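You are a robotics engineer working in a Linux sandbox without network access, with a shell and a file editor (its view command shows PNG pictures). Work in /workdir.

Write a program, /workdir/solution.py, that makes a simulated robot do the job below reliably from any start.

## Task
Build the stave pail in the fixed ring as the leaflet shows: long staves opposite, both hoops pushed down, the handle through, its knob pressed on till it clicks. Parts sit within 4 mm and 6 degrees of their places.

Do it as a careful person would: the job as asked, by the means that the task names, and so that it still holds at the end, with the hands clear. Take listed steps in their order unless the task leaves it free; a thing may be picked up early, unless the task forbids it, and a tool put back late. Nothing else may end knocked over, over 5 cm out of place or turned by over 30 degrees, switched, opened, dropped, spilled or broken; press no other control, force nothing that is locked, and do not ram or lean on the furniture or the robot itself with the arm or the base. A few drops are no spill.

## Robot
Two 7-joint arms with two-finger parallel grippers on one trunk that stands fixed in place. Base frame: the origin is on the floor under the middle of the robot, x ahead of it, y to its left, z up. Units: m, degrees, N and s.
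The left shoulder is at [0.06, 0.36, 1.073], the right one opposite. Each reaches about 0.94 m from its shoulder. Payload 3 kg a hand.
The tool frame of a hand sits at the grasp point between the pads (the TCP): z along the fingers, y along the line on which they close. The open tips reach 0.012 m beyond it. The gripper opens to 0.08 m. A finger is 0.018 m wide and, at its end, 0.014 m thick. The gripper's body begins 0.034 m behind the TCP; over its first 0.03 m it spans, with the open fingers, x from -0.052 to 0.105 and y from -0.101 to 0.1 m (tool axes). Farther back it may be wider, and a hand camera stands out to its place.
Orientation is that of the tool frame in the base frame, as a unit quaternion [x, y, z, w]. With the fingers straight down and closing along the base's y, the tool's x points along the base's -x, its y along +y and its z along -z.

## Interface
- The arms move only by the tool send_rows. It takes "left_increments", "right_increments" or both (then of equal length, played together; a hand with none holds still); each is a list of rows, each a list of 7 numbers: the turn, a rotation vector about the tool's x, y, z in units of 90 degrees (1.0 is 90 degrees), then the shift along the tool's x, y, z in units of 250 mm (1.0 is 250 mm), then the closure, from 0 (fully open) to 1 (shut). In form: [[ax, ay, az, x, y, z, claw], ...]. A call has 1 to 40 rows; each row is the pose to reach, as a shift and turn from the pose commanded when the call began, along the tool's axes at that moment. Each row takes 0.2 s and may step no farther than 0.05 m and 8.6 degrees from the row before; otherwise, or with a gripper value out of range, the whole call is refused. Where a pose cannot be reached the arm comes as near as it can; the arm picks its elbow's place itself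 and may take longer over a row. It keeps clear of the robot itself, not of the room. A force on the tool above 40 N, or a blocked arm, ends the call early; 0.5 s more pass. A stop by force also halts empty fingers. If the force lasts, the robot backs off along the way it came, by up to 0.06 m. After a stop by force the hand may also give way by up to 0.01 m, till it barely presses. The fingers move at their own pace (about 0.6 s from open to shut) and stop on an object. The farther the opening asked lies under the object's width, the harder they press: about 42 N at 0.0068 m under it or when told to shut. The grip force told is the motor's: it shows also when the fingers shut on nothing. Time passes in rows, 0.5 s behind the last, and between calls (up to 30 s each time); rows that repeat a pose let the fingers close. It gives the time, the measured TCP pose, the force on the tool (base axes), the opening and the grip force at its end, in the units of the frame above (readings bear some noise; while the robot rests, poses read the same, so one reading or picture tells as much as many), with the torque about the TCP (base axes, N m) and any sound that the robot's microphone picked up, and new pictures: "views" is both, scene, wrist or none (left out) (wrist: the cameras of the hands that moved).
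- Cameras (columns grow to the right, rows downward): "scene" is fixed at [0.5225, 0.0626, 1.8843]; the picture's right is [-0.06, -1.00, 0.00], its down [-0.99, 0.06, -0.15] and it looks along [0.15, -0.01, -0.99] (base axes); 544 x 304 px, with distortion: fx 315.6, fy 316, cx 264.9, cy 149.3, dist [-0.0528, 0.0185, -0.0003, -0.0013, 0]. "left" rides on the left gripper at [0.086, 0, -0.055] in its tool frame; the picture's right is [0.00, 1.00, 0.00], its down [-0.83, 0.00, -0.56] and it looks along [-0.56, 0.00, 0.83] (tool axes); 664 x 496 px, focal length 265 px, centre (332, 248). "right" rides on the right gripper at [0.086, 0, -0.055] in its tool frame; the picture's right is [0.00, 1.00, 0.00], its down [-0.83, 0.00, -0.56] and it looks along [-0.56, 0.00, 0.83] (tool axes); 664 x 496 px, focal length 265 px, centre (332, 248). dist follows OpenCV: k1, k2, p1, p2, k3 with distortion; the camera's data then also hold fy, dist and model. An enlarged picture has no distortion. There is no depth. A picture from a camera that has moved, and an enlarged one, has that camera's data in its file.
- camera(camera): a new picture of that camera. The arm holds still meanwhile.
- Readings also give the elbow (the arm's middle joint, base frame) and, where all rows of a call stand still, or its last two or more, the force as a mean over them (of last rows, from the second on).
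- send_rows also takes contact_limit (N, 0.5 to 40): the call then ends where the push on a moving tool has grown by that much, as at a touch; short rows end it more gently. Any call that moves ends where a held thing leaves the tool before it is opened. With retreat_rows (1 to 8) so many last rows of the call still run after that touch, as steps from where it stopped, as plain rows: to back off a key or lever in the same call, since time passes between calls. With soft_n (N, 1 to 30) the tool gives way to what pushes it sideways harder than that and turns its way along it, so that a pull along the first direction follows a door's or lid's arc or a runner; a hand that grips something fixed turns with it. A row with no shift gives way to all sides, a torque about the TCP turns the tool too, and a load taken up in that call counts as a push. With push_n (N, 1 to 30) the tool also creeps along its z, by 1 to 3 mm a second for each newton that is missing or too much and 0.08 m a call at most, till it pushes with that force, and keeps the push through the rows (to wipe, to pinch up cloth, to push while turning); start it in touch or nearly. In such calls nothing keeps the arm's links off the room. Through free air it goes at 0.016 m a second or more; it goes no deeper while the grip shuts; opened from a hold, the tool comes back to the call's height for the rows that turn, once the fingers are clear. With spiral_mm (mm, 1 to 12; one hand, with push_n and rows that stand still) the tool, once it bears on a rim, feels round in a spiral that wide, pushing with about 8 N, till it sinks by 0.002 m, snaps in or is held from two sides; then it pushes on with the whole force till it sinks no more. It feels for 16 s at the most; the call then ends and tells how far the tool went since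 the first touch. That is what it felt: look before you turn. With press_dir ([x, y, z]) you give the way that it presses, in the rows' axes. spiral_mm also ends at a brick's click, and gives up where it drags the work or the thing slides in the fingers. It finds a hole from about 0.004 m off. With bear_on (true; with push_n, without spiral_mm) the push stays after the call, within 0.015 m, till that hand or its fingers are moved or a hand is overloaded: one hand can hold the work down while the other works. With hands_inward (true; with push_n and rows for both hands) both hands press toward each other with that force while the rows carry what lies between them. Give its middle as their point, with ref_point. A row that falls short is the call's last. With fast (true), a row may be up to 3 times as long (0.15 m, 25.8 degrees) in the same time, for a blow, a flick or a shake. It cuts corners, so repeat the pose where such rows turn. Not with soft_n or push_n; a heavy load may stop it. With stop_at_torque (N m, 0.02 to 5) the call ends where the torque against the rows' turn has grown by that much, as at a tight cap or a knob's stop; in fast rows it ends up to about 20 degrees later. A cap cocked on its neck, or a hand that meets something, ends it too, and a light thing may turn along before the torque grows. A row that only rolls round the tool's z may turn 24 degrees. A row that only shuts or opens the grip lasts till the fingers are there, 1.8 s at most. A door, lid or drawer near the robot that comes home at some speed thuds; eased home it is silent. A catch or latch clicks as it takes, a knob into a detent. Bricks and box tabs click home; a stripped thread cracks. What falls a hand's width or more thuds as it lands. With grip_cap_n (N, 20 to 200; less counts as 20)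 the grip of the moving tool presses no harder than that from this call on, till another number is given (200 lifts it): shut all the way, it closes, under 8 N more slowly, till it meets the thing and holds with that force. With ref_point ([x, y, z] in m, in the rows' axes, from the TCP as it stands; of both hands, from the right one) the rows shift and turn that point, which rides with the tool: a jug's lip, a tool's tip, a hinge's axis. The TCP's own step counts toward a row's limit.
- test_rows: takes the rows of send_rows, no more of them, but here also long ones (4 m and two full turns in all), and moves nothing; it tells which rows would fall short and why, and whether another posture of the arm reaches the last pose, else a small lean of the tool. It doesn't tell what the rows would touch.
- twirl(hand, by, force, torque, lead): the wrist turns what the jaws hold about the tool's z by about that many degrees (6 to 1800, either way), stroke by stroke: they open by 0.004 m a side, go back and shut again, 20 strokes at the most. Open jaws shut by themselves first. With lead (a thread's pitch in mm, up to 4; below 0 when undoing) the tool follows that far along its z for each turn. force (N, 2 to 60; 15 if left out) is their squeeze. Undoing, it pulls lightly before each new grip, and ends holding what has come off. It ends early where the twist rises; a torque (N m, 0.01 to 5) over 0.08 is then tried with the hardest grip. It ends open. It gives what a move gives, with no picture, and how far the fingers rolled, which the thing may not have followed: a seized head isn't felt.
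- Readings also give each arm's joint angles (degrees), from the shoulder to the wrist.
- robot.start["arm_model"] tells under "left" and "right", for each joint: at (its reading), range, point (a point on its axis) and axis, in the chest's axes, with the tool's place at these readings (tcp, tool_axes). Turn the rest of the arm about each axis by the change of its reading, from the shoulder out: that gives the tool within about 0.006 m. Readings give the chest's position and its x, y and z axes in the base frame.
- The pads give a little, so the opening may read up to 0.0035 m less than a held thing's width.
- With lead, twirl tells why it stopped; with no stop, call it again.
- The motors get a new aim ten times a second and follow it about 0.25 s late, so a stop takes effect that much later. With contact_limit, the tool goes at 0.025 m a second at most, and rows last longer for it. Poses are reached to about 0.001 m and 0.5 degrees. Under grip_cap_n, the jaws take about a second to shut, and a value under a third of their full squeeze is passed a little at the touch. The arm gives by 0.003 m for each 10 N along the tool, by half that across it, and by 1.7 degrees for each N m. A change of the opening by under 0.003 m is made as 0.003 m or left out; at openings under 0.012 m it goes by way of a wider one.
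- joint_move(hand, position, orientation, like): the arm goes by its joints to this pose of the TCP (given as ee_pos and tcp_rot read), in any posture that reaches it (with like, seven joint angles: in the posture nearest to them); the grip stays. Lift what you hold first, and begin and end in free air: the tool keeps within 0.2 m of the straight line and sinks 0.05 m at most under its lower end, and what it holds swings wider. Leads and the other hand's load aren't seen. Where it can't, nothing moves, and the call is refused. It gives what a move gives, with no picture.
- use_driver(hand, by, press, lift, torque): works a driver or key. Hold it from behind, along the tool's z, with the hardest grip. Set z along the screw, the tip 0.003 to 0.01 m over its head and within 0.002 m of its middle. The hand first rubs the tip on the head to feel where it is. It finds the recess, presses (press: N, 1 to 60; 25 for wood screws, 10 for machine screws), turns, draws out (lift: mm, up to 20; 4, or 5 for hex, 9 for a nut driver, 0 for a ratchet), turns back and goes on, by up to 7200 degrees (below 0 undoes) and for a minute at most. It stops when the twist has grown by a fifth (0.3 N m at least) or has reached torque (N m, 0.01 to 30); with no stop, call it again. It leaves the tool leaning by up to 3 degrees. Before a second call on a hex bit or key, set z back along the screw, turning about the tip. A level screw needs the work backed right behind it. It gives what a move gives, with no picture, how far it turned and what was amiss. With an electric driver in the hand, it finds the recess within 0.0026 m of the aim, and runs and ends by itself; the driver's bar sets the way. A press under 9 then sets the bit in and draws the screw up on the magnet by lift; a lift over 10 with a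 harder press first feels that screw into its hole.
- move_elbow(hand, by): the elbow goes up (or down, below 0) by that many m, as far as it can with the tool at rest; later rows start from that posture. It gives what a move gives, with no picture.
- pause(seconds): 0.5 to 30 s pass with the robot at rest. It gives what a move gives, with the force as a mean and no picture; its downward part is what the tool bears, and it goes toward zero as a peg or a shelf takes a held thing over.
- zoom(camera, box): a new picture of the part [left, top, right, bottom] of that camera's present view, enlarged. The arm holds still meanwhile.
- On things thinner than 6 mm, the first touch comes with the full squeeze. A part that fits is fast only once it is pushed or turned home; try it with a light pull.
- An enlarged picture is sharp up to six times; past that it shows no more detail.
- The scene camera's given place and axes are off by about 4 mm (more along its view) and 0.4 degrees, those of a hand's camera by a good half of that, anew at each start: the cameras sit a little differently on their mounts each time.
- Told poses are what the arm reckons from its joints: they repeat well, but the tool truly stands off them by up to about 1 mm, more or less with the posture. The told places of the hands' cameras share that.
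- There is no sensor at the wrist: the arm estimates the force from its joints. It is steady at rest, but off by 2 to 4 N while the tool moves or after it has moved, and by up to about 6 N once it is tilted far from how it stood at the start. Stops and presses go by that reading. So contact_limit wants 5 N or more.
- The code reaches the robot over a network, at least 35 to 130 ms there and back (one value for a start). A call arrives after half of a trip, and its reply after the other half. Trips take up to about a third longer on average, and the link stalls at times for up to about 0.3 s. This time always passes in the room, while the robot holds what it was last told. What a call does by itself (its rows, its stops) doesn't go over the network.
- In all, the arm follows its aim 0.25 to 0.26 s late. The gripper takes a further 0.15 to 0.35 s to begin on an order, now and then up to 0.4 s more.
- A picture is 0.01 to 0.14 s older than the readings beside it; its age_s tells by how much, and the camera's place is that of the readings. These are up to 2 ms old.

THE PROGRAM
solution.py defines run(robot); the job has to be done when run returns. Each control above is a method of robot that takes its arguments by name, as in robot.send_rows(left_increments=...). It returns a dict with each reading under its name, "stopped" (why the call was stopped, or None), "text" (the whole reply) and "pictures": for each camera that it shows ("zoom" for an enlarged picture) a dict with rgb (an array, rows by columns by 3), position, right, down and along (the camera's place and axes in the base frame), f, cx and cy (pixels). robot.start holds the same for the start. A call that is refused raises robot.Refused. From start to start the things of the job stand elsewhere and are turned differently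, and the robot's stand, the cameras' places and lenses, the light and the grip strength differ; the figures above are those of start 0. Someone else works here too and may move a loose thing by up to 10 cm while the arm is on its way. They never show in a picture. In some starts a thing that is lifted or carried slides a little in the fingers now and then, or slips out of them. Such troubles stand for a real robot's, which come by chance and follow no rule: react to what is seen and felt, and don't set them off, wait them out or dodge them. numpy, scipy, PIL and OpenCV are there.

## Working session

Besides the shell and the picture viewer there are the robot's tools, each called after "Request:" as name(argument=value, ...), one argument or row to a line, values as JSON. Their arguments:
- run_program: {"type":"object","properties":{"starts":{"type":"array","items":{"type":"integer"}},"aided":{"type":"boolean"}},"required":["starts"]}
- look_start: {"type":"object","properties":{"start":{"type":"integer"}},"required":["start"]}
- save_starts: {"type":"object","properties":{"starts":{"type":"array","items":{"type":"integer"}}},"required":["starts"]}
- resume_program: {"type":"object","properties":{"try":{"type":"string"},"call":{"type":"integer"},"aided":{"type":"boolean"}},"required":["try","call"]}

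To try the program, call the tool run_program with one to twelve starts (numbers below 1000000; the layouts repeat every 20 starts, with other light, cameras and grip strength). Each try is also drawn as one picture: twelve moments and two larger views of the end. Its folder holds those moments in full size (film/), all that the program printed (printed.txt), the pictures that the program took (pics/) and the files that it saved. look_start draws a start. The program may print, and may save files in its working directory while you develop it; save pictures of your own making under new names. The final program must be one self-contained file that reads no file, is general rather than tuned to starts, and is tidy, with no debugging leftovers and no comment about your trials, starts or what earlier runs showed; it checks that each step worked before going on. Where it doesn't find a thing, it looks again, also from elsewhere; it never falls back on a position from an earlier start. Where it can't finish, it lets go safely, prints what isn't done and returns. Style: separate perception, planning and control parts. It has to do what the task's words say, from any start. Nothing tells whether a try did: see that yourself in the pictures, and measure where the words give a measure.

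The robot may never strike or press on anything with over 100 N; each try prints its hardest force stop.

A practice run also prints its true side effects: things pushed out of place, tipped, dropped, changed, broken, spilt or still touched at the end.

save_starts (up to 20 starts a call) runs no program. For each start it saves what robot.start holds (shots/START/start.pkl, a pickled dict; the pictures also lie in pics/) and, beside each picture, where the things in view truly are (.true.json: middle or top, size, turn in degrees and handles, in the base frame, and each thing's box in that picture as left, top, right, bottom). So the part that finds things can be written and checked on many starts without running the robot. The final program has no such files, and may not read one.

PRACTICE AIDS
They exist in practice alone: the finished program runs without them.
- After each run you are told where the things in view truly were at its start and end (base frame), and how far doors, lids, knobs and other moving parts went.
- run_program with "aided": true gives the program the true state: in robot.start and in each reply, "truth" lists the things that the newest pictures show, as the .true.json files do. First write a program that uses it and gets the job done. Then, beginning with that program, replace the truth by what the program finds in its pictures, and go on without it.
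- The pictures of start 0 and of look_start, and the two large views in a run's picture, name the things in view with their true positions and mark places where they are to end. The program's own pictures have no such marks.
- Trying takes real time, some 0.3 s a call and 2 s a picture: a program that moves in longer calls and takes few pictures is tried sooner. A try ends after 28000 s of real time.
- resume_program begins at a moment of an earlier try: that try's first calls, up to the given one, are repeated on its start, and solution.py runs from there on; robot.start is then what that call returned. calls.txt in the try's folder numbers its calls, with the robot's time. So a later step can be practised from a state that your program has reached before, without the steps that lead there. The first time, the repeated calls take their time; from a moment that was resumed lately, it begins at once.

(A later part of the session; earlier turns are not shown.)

```bash
cd /workdir; cat dev/src/00_head.py dev/src/10_geometry.py dev/src/20_shapes.py
```

```text
"""Builds the stave pail: ten staves, two hoops, the handle and its knob.

The file has five parts: geometry, the parts' shapes, perception, planning and control.
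The job at its end strings them together. Lengths are in metres, forces in newtons,
and a pose is a 4 x 4 matrix.
"""
import contextlib
import functools
import itertools
import math
from dataclasses import dataclass

import cv2
import numpy as np
from scipy.optimize import least_squares
from scipy.spatial import ConvexHull
from scipy.spatial.transform import Rotation


class Trouble(Exception):
    """A step did not work out; it may be tried again."""


class NoWay(Trouble):
    """The hand cannot get there."""


class Slipped(Trouble):
    """The held thing has left the fingers."""


# ======================================================================================
# Geometry
# ======================================================================================

X, Y, Z = np.eye(3)


def unit(vectors):
    vectors = np.asarray(vectors, float)
    return vectors / np.maximum(np.linalg.norm(vectors, axis=-1, keepdims=True), 1e-12)


def dot(first, second):
    return np.sum(first * second, axis=-1)


def rotation(vector):
    """The rotation matrix of a rotation vector in radians."""
    return cv2.Rodrigues(np.array(vector, float))[0]


def turn(axis, degrees):
    return rotation(unit(axis) * math.radians(degrees))


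def frame(z, y):
    """Axes with the given z, and with their y as near to the given one as can be."""
    z = unit(z)
    y = unit(y - z * dot(y, z))
    return np.column_stack([np.cross(y, z), y, z])


def pose(position=(0, 0, 0), axes=np.eye(3)):
    matrix = np.eye(4)
    matrix[:3, :3], matrix[:3, 3] = axes, position
    return matrix


def inverse(matrix):
    return pose(-matrix[:3, 3] @ matrix[:3, :3], matrix[:3, :3].T)


def outward(matrix, points):
    """Points given in a pose's own axes, as seen from outside."""
    return np.asarray(points) @ matrix[:3, :3].T + matrix[:3, 3]


def carried(matrices, points):
    """Points that ride on each of several poses, as seen from outside."""
    return points @ np.swapaxes(matrices[..., :3, :3], -1, -2) + matrices[..., None, :3, 3]


def inward(matrix, points):
    """Outside points in a pose's own axes."""
    return (np.asarray(points) - matrix[:3, 3]) @ matrix[:3, :3]


def shifted(matrix, shift):
    return pose(matrix[:3, 3] + shift, matrix[:3, :3])


def backed(matrix, distance):
    """The pose drawn back along its own z."""
    return shifted(matrix, -distance * matrix[:3, 2])


def twisted(matrix, change, pivot=(0, 0, 0)):
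    """The pose shifted by change[:3] and turned by change[3:] about a pivot, in its own axes."""
    axes = rotation(change[3:])
    return matrix @ pose(pivot - axes @ pivot + change[:3], axes)


def apart(first, second):
    """The distance and the angle in degrees between two poses."""
    cosine = (np.trace(first[:3, :3].T @ second[:3, :3]) - 1) / 2
    return (np.linalg.norm(first[:3, 3] - second[:3, 3]),
            math.degrees(math.acos(np.clip(cosine, -1, 1))))


def angle(first, second):
    """The angle in degrees between two directions."""
    return np.degrees(np.arccos(np.clip(dot(unit(first), unit(second)), -1, 1)))


def azimuth(vector):
    return math.degrees(math.atan2(vector[1], vector[0]))


def wrapped(degrees, about=0.0, period=360.0):
    return (degrees - about + period / 2) % period - period / 2 + about


def line(start, goal, step, degrees=5.0):
    """Evenly spaced poses from just after start up to goal."""
    distance, swing = apart(start, goal)
    count = max(1, math.ceil(max(distance / step, swing / degrees)))
    vector = Rotation.from_matrix(start[:3, :3].T @ goal[:3, :3]).as_rotvec()
    return [pose(start[:3, 3] + share * (goal[:3, 3] - start[:3, 3]),
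                 start[:3, :3] @ rotation(share * vector))
            for share in np.arange(1, count + 1) / count]


def grid(*axes):
    """All combinations of the given values, one to a row."""
    return np.stack(np.meshgrid(*axes, indexing="ij"), -1).reshape(-1, len(axes)).astype(float)


def span(reach, step):
    """Values from -reach to reach."""
    count = math.ceil(reach / step - 1e-9)
    return np.arange(-count, count + 1) * step


def shortfall(values, wanted):
    return np.maximum(wanted - np.asarray(values), 0)


def padded(points, margin):
    """The corners of a cube round each of the points."""
    return (np.reshape(points, (-1, 1, 3)) + grid(*[(-margin, margin)] * 3)).reshape(-1, 3)


def chained(start, goals, step):
    """Evenly spaced poses through one goal after another."""
    return [between for first, second in zip([start, *goals], goals) for between in line(first, second, step)]


# ======================================================================================
# Shapes of the parts and of the hand
# ======================================================================================

class Shape:
    """A solid made of convex pieces, each given by its corners.

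    Its edges are sampled as `points` with their `tangents` and the `normals` of the two faces
    that meet there. Samples of one edge err together, so the longer it is, the less are their
    `votes`. `cloud` holds points all over the solid's edges, for measuring gaps.
    """

    def __init__(self, pieces, spacing=0.004):
        hulls = [ConvexHull(corners) for corners in pieces]
        faces = [np.unique(hull.equations.round(7), axis=0) for hull in hulls]
        self.planes = np.tile([0.0, 0.0, 0.0, -1.0], (len(faces), max(map(len, faces)), 1))
        for index, planes in enumerate(faces):
            self.planes[index, :len(planes)] = planes
        owners, points, tangents, normals, votes = map(np.array, zip(*(
            (index, *sample) for index, hull in enumerate(hulls)
            for sample in self._edge_samples(hull, spacing))))
        depths = self._piece_distances(points)
        depths[np.arange(len(points)), owners] = 1.0
        bare = depths.min(axis=1) > 1e-4
        self.points, self.tangents, self.normals = points[bare], tangents[bare], normals[bare]
        self.votes = votes[bare]
        self.sharp = dot(self.normals[:, 0], self.normals[:, 1]) < math.cos(math.radians(30))
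        cloud = np.concatenate([*pieces, points])
        self.cloud = cloud[np.unique(np.round(cloud / 0.004), axis=0, return_index=True)[1]]
        self.middle = (cloud.min(axis=0) + cloud.max(axis=0)) / 2
        self.radius = np.linalg.norm(cloud - self.middle, axis=1).max()

    @staticmethod
    def _edge_samples(hull, spacing):
        for facet, neighbours in enumerate(hull.neighbors):
            for corner, other in enumerate(neighbours):
                normals = hull.equations[[facet, other], :3]
                if other < facet or normals[0] @ normals[1] > 0.9995:
                    continue
                start, end = hull.points[np.delete(hull.simplices[facet], corner)]
                count = max(1, round(np.linalg.norm(end - start) / spacing))
                for share in (np.arange(count) + 0.5) / count:
                    yield start + share * (end - start), unit(end - start), normals, 5 / (4 + count)

    def add_outline(self, points, normal):
        """Adds a closed line that shows on a face, such as the rim of a hole."""
        self.points = np.r_[self.points, points]
        self.tangents = np.r_[self.tangents, unit(np.roll(points, -1, axis=0) - np.roll(points, 1, axis=0))]
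        self.normals = np.r_[self.normals, np.tile(normal, (len(points), 2, 1))]
        self.votes = np.r_[self.votes, np.full(len(points), 0.7)]
        self.sharp = np.r_[self.sharp, np.full(len(points), True)]

    def _plane_distances(self, points):
        flat = self.planes.reshape(-1, 4)
        return (points @ flat[:, :3].T + flat[:, 3]).reshape(len(points), *self.planes.shape[:2])

    def _piece_distances(self, points):
        return self._plane_distances(points).max(axis=2)

    def distance(self, points):
        """How far each point lies outside the solid at least; negative inside."""
        return self._piece_distances(points).min(axis=1)

    def hides(self, eye, points, growth=-2e-4):
        """Which points the solid, grown by so much, hides from the eye."""
        here = self._plane_distances(points) - growth
        there = self._plane_distances(eye[None]) - growth
        crossing = here / np.where(here == there, 1e-12, here - there)
        enters = np.where(here > 0, np.where(there > 0, 2.0, crossing), 0.0).max(axis=2)
        leaves = np.where((here <= 0) & (there > 0), crossing, 1.0).min(axis=2)
        return (enters < leaves).any(axis=1)


@dataclass(eq=False)
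class Body:
    """A shape at a pose."""
    shape: Shape
    pose: np.ndarray

    @property
    def middle(self):
        return outward(self.pose, self.shape.middle)

    @property
    def cloud(self):
        return outward(self.pose, self.shape.cloud)

    def distance(self, points):
        return self.shape.distance(inward(self.pose, points))


def gap_between(first, second):
    return min(first.distance(second.cloud).min(), second.distance(first.cloud).min())


def cloud_of(bodies):
    return np.concatenate([np.zeros((0, 3)), *(body.cloud for body in bodies)])


def all_but(bodies, *left_out):
    return [body for body in bodies if body not in left_out]


def revolved(profile, degrees):
    """The points of a (radius, height) profile, turned to each of the angles about z."""
    return np.array([[radius * math.cos(a), radius * math.sin(a), height]
                     for a in np.radians(degrees) for radius, height in profile])


def lathed(*profiles, sides=24):
    return Shape([revolved(profile, np.arange(sides) * 360 / sides) for profile in profiles], 0.003)


def annulus(profile, sides=60):
    return Shape([revolved(profile, np.array([k, k + 1]) * 360 / sides) for k in range(sides)], 0.01)


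# The pail's frame has its origin on the axis, under the bottom. A stave's own frame is that of
# the pail when the stave stands at azimuth 0, so its x points outward.
STAVE_COUNT = 10
STAVE_SPAN = 360 / STAVE_COUNT
TAPER = math.tan(math.radians(3))
STAVE_UP, STAVE_OUT = unit([-TAPER, 0, 1]), unit([1, 0, TAPER])
SHORT_HEIGHT, LONG_HEIGHT = 0.125, 0.19
HOLE_HEIGHT, HOLE_RADIUS = 0.165, 0.007
LEDGES = (0.028, 0.092)
BOTTOM_THICKNESS, BOTTOM_APOTHEM = 0.012, 0.075
RING_FOOT, RING_TOP, RING_RADIUS = -0.015, 0.016, 0.103
FOOT = np.array([0.079, 0.0, 0.008])
GROOVE_PLAY = 0.0015
RACK_FLOOR, RACK_HEIGHT, RAIL_LEAN = 0.008, 0.031, -6.3


def inner_radius(height):
    return 0.06965 - TAPER * height


def outer_radius(height, ledges=len(LEDGES)):
    """The radius of a stave's outer face, above so many of its ledges."""
    return 0.08425 - TAPER * height - 0.00215 * ledges


def mid_wall(height):
    return (inner_radius(height) + outer_radius(height)) / 2


def stave_shape(crown):
    """A stave whose top is given as (height, share of the full width) levels."""
    def section(height, ledges, share=1.0, inner=None):
        inner = inner or inner_radius(height)
        half = (STAVE_SPAN / 2 - 0.2) * share
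        side = inner * math.tan(math.radians(half))
        return np.vstack([[[inner, -side, height], [inner, side, height]],
                          revolved([(outer_radius(height, ledges), height)],
                                   np.linspace(-half, half, 5))])

    tongue = [section(h, 0, 0.97, BOTTOM_APOTHEM + 0.0005) for h in (0, BOTTOM_THICKNESS)]
    lower = [section(h, 0) for h in (BOTTOM_THICKNESS, LEDGES[0])]
    middle = [section(h, 1) for h in LEDGES]
    upper = [section(LEDGES[1], 2)] + [section(h, 2, share) for h, share in crown]
    return Shape([np.vstack(piece) for piece in (tongue, lower, middle, upper)], 0.003)


def holed(stave):
    """The stave with the rims of the handle's hole on both its faces."""
    turns = np.radians(np.arange(0, 360, 18))
    ys, zs = HOLE_RADIUS * np.cos(turns), HOLE_HEIGHT + HOLE_RADIUS * np.sin(turns)
    stave.add_outline(np.column_stack([inner_radius(zs), ys, zs]), -STAVE_OUT)
    stave.add_outline(np.column_stack([np.sqrt(outer_radius(zs) ** 2 - ys ** 2), ys, zs]), STAVE_OUT)
    return stave


def hoop_shape(radius, height, ledge, wall=0.0022):
    """A hoop of this radius at the middle of its wall, with its origin at the lower rim."""
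    shape = annulus(list(itertools.product((radius - wall / 2, radius + wall / 2), (0, height))))
    shape.wall_radius, shape.height, shape.ledge = radius, height, ledge
    return shape


def hoop_seat(shape, pail):
    return pail @ pose(shape.ledge * Z)


SHORT_STAVE = stave_shape([(SHORT_HEIGHT, 1.0)])
LONG_STAVE = holed(stave_shape([(0.171, 1.0), (0.182, 0.9), (0.188, 0.63), (LONG_HEIGHT, 0.3)]))
BROAD_HOOP = hoop_shape(0.0824, 0.018, LEDGES[0])
NARROW_HOOP = hoop_shape(0.0769, 0.012, LEDGES[1])
RING = annulus([(0.0848, RING_FOOT), (RING_RADIUS, RING_FOOT), (RING_RADIUS, RING_TOP),
                (0.0867, RING_TOP), (0.0848, RING_TOP - 0.002)])
BOTTOM = Shape([revolved([(BOTTOM_APOTHEM / math.cos(math.radians(STAVE_SPAN / 2)), height)
                          for height in (0, BOTTOM_THICKNESS)],
                         np.arange(STAVE_COUNT) * STAVE_SPAN)])
RING_DISC = lathed([(RING_RADIUS, RING_FOOT), (RING_RADIUS, RING_TOP)])
RACK = Shape([grid((-0.123, 0.123), (-0.125, 0.125), (0, RACK_HEIGHT))])

# The handle's origin is at its tip, the knob's at the mouth of its hole; z is their axis.
ROD_RADIUS, ROD_LENGTH, HEAD_RADIUS = 0.006, 0.16, 0.011
KNOB_DEPTH, REST_HEIGHT = 0.012, 0.018
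KNOB_PROFILE = np.array([(0.0085, 0), (HEAD_RADIUS, 0.003), (HEAD_RADIUS, 0.015), (0.007, 0.02)])
KNOB = lathed(KNOB_PROFILE)
HANDLE = lathed([(0.003, 0), (ROD_RADIUS, 0.003), (ROD_RADIUS, ROD_LENGTH)], KNOB_PROFILE + [0, ROD_LENGTH])
HANDLE.sharp[:] = False
# The rest in which the handle lies at first, in the handle's frame with x upward.
REST = Shape([grid((-REST_HEIGHT, -0.013), (-0.005, 0.005), (0.033, 0.141)),
              *(grid((-REST_HEIGHT, top), across, (along - 0.006, along + 0.006)) for along in (0.033, 0.141)
                for top, across in ((0.004, (-0.016, -0.007)), (-ROD_RADIUS, (-0.007, 0.007)), (0.004, (0.007, 0.016))))])

# The hand in its tool frame, as (lowest corner, highest corner) boxes. A finger's boxes count y
# from its pad.
FULL_OPENING, FINGERTIP = 0.08, 0.012
WRIST_RADIUS, WRIST_BULGE = 0.06, 0.075
PALM_BOXES = np.array([
    [(-0.019, -0.102, -0.11), (0.019, 0.102, -0.034)],
    [(-0.026, -0.07, -0.11), (0.026, 0.07, -0.055)],
    [(-0.032, -0.04, -0.11), (0.032, 0.04, -0.075)],
    [(-0.052, -0.019, -0.085), (-0.02, 0.019, -0.046)],
    [(0.072, -0.014, -0.086), (0.11, 0.014, -0.05)],
    [(0.02, -0.006, -0.1), (0.08, 0.006, -0.068)],
    [(-0.044, -0.044, -0.3), (0.044, 0.044, -0.1)]])
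FINGER_BOXES = np.array([
    [(-0.009, 0, -0.008), (0.009, 0.014, FINGERTIP)],
    [(-0.0105, 0, -0.018), (0.0105, 0.02, -0.008)],
    [(-0.011, 0, -0.034), (0.011, 0.026, -0.018)]])


def finger_boxes(opening):
    boxes = FINGER_BOXES + Y * opening / 2
    return np.concatenate([boxes, np.sort(boxes * [1, -1, 1], axis=1)])


def hand_boxes(opening):
    return np.concatenate([PALM_BOXES, finger_boxes(opening)])


def hand_distance(tool, opening, points):
    """How far each point is from the hand; negative inside."""
    boxes = hand_boxes(opening)
    beyond = (np.abs(inward(tool, points)[:, None] - boxes.mean(axis=1))
              - (boxes[:, 1] - boxes[:, 0]) / 2)
    return (np.linalg.norm(np.maximum(beyond, 0), axis=2)
            + np.minimum(beyond.max(axis=2), 0)).min(axis=1)


@functools.cache
def hand_cloud(opening, spacing=0.014):
    """Points on the hand's surface, in the tool frame."""
    clouds = []
    for low, high in hand_boxes(opening):
        points = grid(*(np.linspace(a, b, math.ceil((b - a) / spacing) + 1)
                        for a, b in zip(low, high)))
        clouds.append(points[(np.isclose(points, low) | np.isclose(points, high)).any(axis=1)])
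    cloud = np.concatenate(clouds)
    return cloud[hand_distance(np.eye(4), opening, cloud) > -1e-4]


def finger_shape(opening):
    return Shape([grid(*box.T) for box in finger_boxes(opening)], 1.0)
```

```bash
cd /workdir; cat dev/src/60_control.py dev/src/70_workshop.py dev/src/80_run.py
```

```text
# ======================================================================================
# Control: one arm with its gripper and camera
# ======================================================================================

class Arm:
    """Drives one arm. `load` is the body that it holds, posed in the tool frame, and `source` is
    the tool's pose when it took that body.

    `bias` and `correction` make up for the errors in the told poses of the arm and its camera.
    """

    def __init__(self, robot, name):
        self.robot, self.name = robot, name
        start = robot.start
        chest = pose(start["chest position"], np.array(start["chest axes"]).T)
        self.kinematics = Kinematics(start["arm_model"][name], chest)
        picture = start["pictures"][name]
        self.mount = inverse(self.kinematics.first_tool) @ camera_pose(picture)
        self.focal, self.centre = picture["f"], np.array([picture["cx"], picture["cy"]])
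        self.picture_size = np.array(picture["rgb"].shape[1::-1])
        self.bias, self.correction = np.zeros(3), np.eye(4)
        self.load = self.source = None
        self.opening = FULL_OPENING
        self.read(start)

    def read(self, reply):
        name = self.name
        self.tool = pose(reply[f"{name}_ee_pos"] + self.bias,
                         Rotation.from_quat(reply[f"{name}_tcp_rot"]).as_matrix())
        self.width = reply[f"{name}_gripper_width"]
        self.joints = np.array(reply[f"{name}_joint angles"])

    @property
    def twist(self):
        return self.kinematics.twist_at(self.joints[6])

    @property
    def camera(self):
        return self.tool @ self.mount @ self.correction

    def cloud(self):
        """Points on the hand and on its load, in the tool frame."""
        hand = hand_cloud(max(self.opening, self.width))
        return np.concatenate([hand, self.load.cloud]) if self.load else hand

    def held(self):
        return Body(self.load.shape, self.tool @ self.load.pose)

    def holding(self, load_pose):
        """The tool pose that brings the load to a pose."""
        return load_pose @ inverse(self.load.pose)

    def rows(self, poses):
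        steps = [inverse(self.tool) @ goal for goal in poses]
        return [[*(Rotation.from_matrix(step[:3, :3]).as_rotvec() / (math.pi / 2)).tolist(),
                 *(step[:3, 3] / 0.25).tolist(), float(1 - self.opening / FULL_OPENING)]
                for step in steps]

    def _send(self, poses, **options):
        reply = self.robot.send_rows(**{f"{self.name}_increments": self.rows(poses)}, **options)
        self.read(reply)
        if "left the tool" in (reply["stopped"] or ""):
            self.load = None
            raise Slipped("it slipped out of the fingers")
        if "out of reach" in reply["text"] and apart(self.tool, poses[-1])[0] > 0.003:
            raise NoWay(f"the {self.name} arm fell short")
        return reply

    def _calls(self, poses):
        """Cuts a way into calls, each of which begins where the tool then stands."""
        while poses:
            distance, swing = apart(self.tool, poses[0])
            if distance > 0.048 or swing > 8.4:
                poses = line(self.tool, poses[0], 0.04) + poses[1:]
            count = next((k for k, goal in enumerate(poses) if k == 40 or apart(self.tool, goal)[1] > 150),
                         len(poses))
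            yield poses[:count]
            poses = poses[count:]

    def follow(self, poses, opening=None):
        """Goes through the poses, where nothing should be met."""
        if opening is not None:
            self.opening = opening
        for part in self._calls(list(poses)):
            stop = self._send(part)["stopped"]
            if stop:
                raise Trouble(f"the {self.name} arm was stopped: {stop}")

    def feel(self, poses, limit=7.0):
        """Goes through the poses till something is touched, and tells whether it was."""
        return any(self._send(part, contact_limit=limit)["stopped"] for part in self._calls(list(poses)))

    def move(self, goal, step=0.015, opening=None):
        self.follow(line(self.tool, goal, step), opening)

    def settle(self, goal):
        """Takes out what is left of the error after a longer move."""
        for _ in range(3):
            distance, swing = apart(self.tool, goal)
            if distance < 0.0003 and swing < 0.2:
                return
            self.follow(line(self.tool, goal, 0.015) + [goal])

    def grip(self, opening):
        """Works the fingers with the tool at rest."""
        self.follow([self.tool] * 3, opening)

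    def look(self, around=None):
        """A view from the hand's camera; enlarged, if there are points that it should frame."""
        if around is None:
            picture = self.robot.camera(camera=self.name)["pictures"][self.name]
        else:
            points = inward(self.camera, around)
            pixels = self.centre + self.focal * points[:, :2] / np.maximum(points[:, 2:], 0.02)
            low, high = pixels.min(axis=0), pixels.max(axis=0)
            share = np.clip(np.max((high - low + 16) / self.picture_size), 1 / 6, 1)
            size = share * self.picture_size
            corner = np.clip((low + high - size) / 2, 0, self.picture_size - size)
            box = np.rint(np.r_[corner, corner + size]).astype(int).tolist()
            picture = self.robot.zoom(camera=self.name, box=box)["pictures"]["zoom"]
        camera = shifted(camera_pose(picture), self.bias) @ self.correction
        return View(picture, camera, Body(finger_shape(self.width), self.tool))

    def calibrate(self, bias, correction):
        self.tool = shifted(self.tool, bias - self.bias)
        self.kinematics.shoulder = self.kinematics.shoulder + bias - self.bias
        self.bias, self.correction = bias, correction

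    def relax(self):
        """Brings an elbow that has wandered back up; the tool has to be in free air."""
        if abs(self.joints[2]) > 15:
            upright = self.joints * [0.5, 1, 0, 1, 0, 1, 1]
            self.read(self.robot.joint_move(
                hand=self.name, position=(self.tool[:3, 3] - self.bias).tolist(), like=upright.tolist(),
                orientation=Rotation.from_matrix(self.tool[:3, :3]).as_quat().tolist()))


def shift_together(robot, shifts):
    """Shifts both hands at once, each by its own small vector, and returns the robot's reply."""
    reply = robot.send_rows(**{f"{arm.name}_increments": arm.rows([shifted(arm.tool, shift)] * 2)
                               for arm, shift in shifts.items()})
    for arm in shifts:
        arm.read(reply)
    return reply


# ======================================================================================
# The job: what is known of the table, and moves over it
# ======================================================================================

ATTEMPTS = 6
PARKING = np.array([0.5, 0.45, 1.05])


class Workshop:
    """The two arms, and what has been seen of the table."""

    def __init__(self, robot):
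        self.robot = robot
        self.left, self.right = self.arms = Arm(robot, "left"), Arm(robot, "right")
        self.floor = min(PARKING[2], *(arm.tool[2, 3] for arm in self.arms)) - 0.04
        self.tint = self.pail = self.rack = self.rest = None
        self.base, self.loose, self.fitted = [], [], []
        self.slots, self.racked, self.strays, self.seated = [], [], [], []
        self.keep_out = np.zeros((0, 3))

    @property
    def table_height(self):
        return self.pail[2, 3] + RING_FOOT

    def bodies(self, *left_out):
        return all_but([*self.base, self.rack, self.rest, *self.loose, *self.racked, *self.strays, *self.seated,
                        *self.fitted], None, *left_out)

    def place_of(self, stave):
        """The place in the ring that the stave stands nearest to."""
        bearing = azimuth(inward(self.pail, outward(stave.pose, FOOT)))
        return self.pail @ pose(axes=turn(Z, bearing - wrapped(bearing - 90, period=STAVE_SPAN)))

    def other(self, arm):
        return self.left if arm is self.right else self.right

    def obstacles(self, arm):
        """Points on all that the hand has to keep off."""
        other = self.other(arm)
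        return np.concatenate([self.keep_out, outward(other.tool, other.cloud()), cloud_of(self.bodies())])

    @contextlib.contextmanager
    def keeping_out_of(self, points):
        """Counts the points among the obstacles for a while."""
        self.keep_out = points
        try:
            yield
        finally:
            self.keep_out = np.zeros((0, 3))

    def router(self, arm):
        clouds = [self.obstacles(arm)]
        if self.pail is not None:
            behind = grid(np.arange(0, 0.3, 0.008), span(0.9, 0.008), [0])
            clouds.append(self.pail[:3, 3] + 0.2 * X + behind + 2 * behind[:, :1] * Z)
        return Router(arm.kinematics, Relief(self.floor, np.concatenate(clouds)), arm.cloud())

    def travel(self, arm, goal, opening=None):
        """Takes the hand through free air to the goal."""
        if opening is not None and opening < arm.opening:
            arm.grip(opening)
        arm.opening = arm.opening if opening is None else opening
        self.get_clear(arm)
        arm.follow(self.router(arm).route(arm.tool, arm.twist, goal))
        arm.settle(goal)

    def get_clear(self, arm):
        """Draws a hand that stands among things up and back till it is in free air."""
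        router = self.router(arm)
        if router.relief.clears(shifted(arm.tool, 0.003 * Z), router.cloud):
            return
        options = []
        for way in [Z] if arm.load else [-arm.tool[:3, 2], unit(Z - arm.tool[:3, 2]), Z]:
            tools = np.array([shifted(arm.tool, distance * way) for distance in np.arange(0.01, 0.2, 0.01)])
            free = router.relief.clears(tools, router.cloud) & (arm.kinematics.spare(tools) > 0)
            if free.any():
                tools = tools[:free.argmax() + 1]
                gap = arm.kinematics.gaps(tools, arm.opening, self.obstacles(arm)).min()
                options.append(Option(0.01 * len(tools) + 30 * shortfall(gap, 0.004), tools[-1]))
        if options:
            arm.move(cheapest(options).pose)

    def hover_over(self, arm, goal, opening, way=None, least=0.035):
        """The nearest pose in free air from which the goal is reached in a straight line."""
        way = -goal[:3, 2] if way is None else way
        router = self.router(arm)
        for distance in np.arange(least, 0.2, 0.005):
            hover = shifted(goal, distance * way)
            if router.relief.clears(shifted(hover, -0.002 * Z), hand_cloud(opening)):
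                return hover
        raise NoWay("there is no room for the hand")

    def park(self, arm):
        goal = pose(PARKING * [1, np.sign(arm.kinematics.shoulder[1]), 1], DOWN)
        if apart(arm.tool, goal)[0] > 0.01:
            self.travel(arm, goal)
            arm.relax()

    def view(self, arm, target, direction, distance, twist=None, around=None, level=None):
        """Looks at the target from as near to the wished viewpoint as the arm gets."""
        self.get_clear(arm)
        if not arm.load:
            arm.opening = FULL_OPENING
        twist = arm.twist if twist is None else twist
        self.travel(arm, self.router(arm).viewpoint(arm.mount, target, direction, distance, twist, level))
        return arm.look(around)

    def views_of(self, arm, target, distance, leans, around=None):
        """Views from above, one after another for as long as they are wanted.

        Each leans so far toward the arm's shoulder and so far to the side. Those that the arm
        has no way to are left out.
        """
        home = unit((arm.kinematics.shoulder - target) * [1, 1, 0])
        for toward, aside in leans:
            with contextlib.suppress(NoWay):
                yield self.view(arm, target, Z + toward * home + aside * np.cross(Z, home), distance, 0, around)

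    def wide_views(self, arm, target):
        return self.views_of(arm, target, 0.42, ((0.1, 0), (0.7, 0), (0.4, 0.4), (0.4, -0.4)))

    # ---------------------------------------------------------------- getting to know the table

    def survey(self):
        self.find_pail()
        self.floor = self.table_height + RACK_HEIGHT + 0.01
        with self.keeping_out_of(outward(self.rack.pose, grid(span(0.135, 0.01), span(0.135, 0.01), [0.21]))):
            for arm in self.arms:
                self.calibrate(arm)
            self.find_staves()
        self.floor = self.table_height + RACK_HEIGHT
        self.find_small_parts()

    def find_pail(self):
        self.park(self.right)
        middle = np.r_[WORK_AREA.mean(axis=0), TABLE_HEIGHTS.mean()]
        for view in self.wide_views(self.left, middle):
            self.tint = measure_table_tint(view)
            pail = find_pail(view, self.tint)
            if pail is not None:
                self.set_pail(pail)
                rack = find_rack(view, self.tint, pail)
                if rack:
                    self.rack = rack
                    return
        raise Trouble("the ring and the rack were not found")

    def set_pail(self, pail):
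        self.pail = pail
        self.base = [Body(RING, pail), Body(BOTTOM, pail)]

    def calibrate(self, arm):
        """Measures the errors of the arm and its camera, by looking at the bottom from all round."""
        self.park(self.other(arm))
        target = outward(self.pail, BOTTOM_THICKNESS * Z)
        home = unit((arm.kinematics.shoulder - target) * [1, 1, 0])
        way = np.sign(arm.kinematics.twist_range.mean())
        side = way * np.cross(Z, home)
        views = [self.view(arm, target, Z + lean, distance, way * twist, self.base[0].cloud)
                 for lean, distance, twist in (
                     (home, 0.4, 0), (0.3 * home - 0.4 * side, 0.25, -85), (0.1 * home, 0.19, 0),
                     (0.8 * home, 0.2, 0), (0.3 * home + 0.4 * side, 0.25, 85), (0.2 * home, 0.33, 170))]
        pail, correction = calibrate(views, self.pail)
        if arm is self.left:
            self.set_pail(upright_pail(pail))
        arm.calibrate(self.pail[:3, 3] - pail[:3, 3], correction)

    def find_staves(self):
        arm, views = self.right, []
        target = self.rack.middle + 0.11 * Z
        frame_points = np.concatenate([self.keep_out, self.rack.cloud])
        for lean, twist in ((0 * X, 150), (0.3 * Y, 60), (0 * X, -20), (-0.5 * X, 0), (-0.4 * Y, 70)):
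            views.append(self.view(arm, target, Z + lean, 0.28, twist, frame_points))
            rack = find_rack(views[-1], self.tint, self.pail) if len(views) >= 3 else None
            if rack:
                try:
                    self.rack, self.racked = rack, find_racked_staves(views, rack)
                    self.slots = [Body(stave.shape, stave.pose) for stave in self.racked]
                    return
                except Trouble as trouble:
                    print(f"{trouble}; looking again")
        raise Trouble("the staves were not found")

    def find_small_parts(self):
        """Notes the handle with its rest and the knob, which lie where a fallen stave may have to be picked up."""
        self.park(self.right)
        for shape in (HANDLE, KNOB):
            with contextlib.suppress(Trouble):
                body, _ = self.locate(self.left, shape)
                self.loose.append(body)
                if shape is HANDLE:
                    axis = body.pose[:3, 2]
                    self.rest = Body(REST, pose(body.pose[:3, 3], frame(axis, np.cross(axis, Z))))

    def locate(self, arm, shape):
        """Finds a loose part on the table, and makes sure of it from nearby. Returns the last view too."""
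        self.loose = [body for body in self.loose if body.shape is not shape]
        variants = resting_poses(shape, self.table_height)
        target = self.pail[:3, 3] + 0.2 * unit(arm.kinematics.shoulder * Y) - 0.1 * X
        for wide in self.wide_views(arm, target):
            for rough in footprints(wide, self.tint, variants, 3, self.bodies()):
                around = padded(rough.cloud, 0.03 + 0.15 * shape.radius)
                views = list(self.views_of(arm, rough.middle, 0.16 + shape.radius, ((0.7, 0), (0.1, 0)), around))
                body = views and refind_resting(views, variants, rough.middle, 0.01, self.bodies())
                if body:
                    return body, views[-1]
        raise Trouble("it is nowhere to be seen")

    # ---------------------------------------------------------------- holding things

    def fetch(self, arm, shape, grips_on, goals, opening, widths):
        """Picks a loose part off the table, again and again if it has been moved or slips away."""
        for _ in range(ATTEMPTS):
            body, view = self.locate(arm, shape)
            grip = plan_transfer(arm.kinematics, body, grips_on(body), goals, opening,
                                 self.obstacles(arm), clutter(view, self.tint))
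            try:
                self.travel(arm, self.hover_over(arm, body.pose @ grip, opening, Z, 0.05), opening)
                body = refind_resting([arm.look(body.cloud)], [body], body.middle, 0.006, self.bodies())
                if not body:
                    raise Trouble("it is no longer where it lay")
                self.close_in(arm, body.pose @ grip, Z)
                self.take(arm, body, widths)
                self.check_load(arm)
                return
            except Trouble as trouble:
                print(f"Picking up a part: {trouble}")
                self.put_back(arm, opening)
        raise Trouble("it could not be picked up")

    def choose_goal(self, arm, goals, opening):
        """The row of poses, among the goals for the load, that the arm manages best."""
        goal = plan_goal(arm.kinematics, arm.tool, inverse(arm.load.pose), goals, opening, self.obstacles(arm))
        if goal.pose is None:
            raise Trouble("as it is held, its place is out of reach")
        return goal.pose

    @staticmethod
    def close_in(arm, goal, way):
        """Brings the open fingers round a thing, coming from that way."""
        arm.feel(chained(arm.tool, [shifted(goal, 0.025 * way), goal], 0.005), 9)
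        if apart(arm.tool, goal)[0] > 0.003:
            raise Trouble("the fingers met something")

    def take(self, arm, body, widths):
        """Shuts the fingers on the body and lifts it."""
        arm.grip(0.0)
        if not widths[0] < arm.width < widths[1]:
            raise Trouble("the fingers did not close on it")
        arm.load, arm.source = Body(body.shape, inverse(arm.tool) @ body.pose), arm.tool
        arm.move(shifted(arm.tool, 0.06 * Z), 0.012)
        if arm.width < widths[0]:
            arm.load = None
            raise Slipped("it slipped out of the fingers")

    def check_load(self, arm, watchers=()):
        """Sees how the load lies in the hand by now, if it shows; also through other hands' cameras."""
        views = [hand.look(padded(arm.held().cloud, 0.005)) for hand in (arm, *watchers)]
        arm.load = refind_held(views, arm.tool, arm.load, self.bodies()) or arm.load

    def put_back(self, arm, opening):
        """Sets a load down where it was taken, or else on what lies below it, and opens the fingers."""
        if arm.load and arm.source is None:
            arm.feel(line(arm.tool, shifted(arm.tool, (self.table_height - arm.held().cloud[:, 2].min()) * Z), 0.005))
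        elif arm.load:
            self.travel(arm, shifted(arm.source, 0.06 * Z))
            arm.feel(line(arm.tool, shifted(arm.source, 0.001 * Z), 0.005))
        arm.grip(opening)
        arm.load = None

    def leave(self):
        """Sets down what the hands still hold, and takes them clear of the work."""
        for arm in self.arms[::-1]:
            try:
                if arm.load:
                    self.put_back(arm, min(arm.width + 0.018, FULL_OPENING))
                self.park(arm)
            except (Trouble, self.robot.Refused) as trouble:
                print(f"The {arm.name} hand could not be taken clear: {trouble}")


# ======================================================================================
# The job from start to end
# ======================================================================================

def steps_of(shop):
    """The steps in the leaflet's order, each with its name."""
    staves, handle = StaveWork(shop), HandleWork(shop)
    return [("finding the parts", shop.survey),
            ("standing the staves in the ring", staves.run),
            ("fitting the broad hoop", HoopWork(shop, BROAD_HOOP).run),
            ("fitting the narrow hoop", HoopWork(shop, NARROW_HOOP).run),
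            ("setting the staves straight", lambda: staves.inspect(shop.right, 0.0025)),
            ("putting the handle through", handle.put_through),
            ("pressing the knob on", handle.fit_knob),
            ("checking the staves", lambda: staves.inspect(shop.left, 0.0025)),
            ("checking the handle", handle.check)]


def run(robot):
    shop = Workshop(robot)
    steps = steps_of(shop)
    try:
        while steps:
            steps[0][1]()
            steps.pop(0)
    except (Trouble, robot.Refused) as trouble:
        print(f"Stopping: {trouble}. Not done: {', '.join(name for name, _ in steps)}.")
    else:
        print("The pail is built.")
    shop.leave()
```

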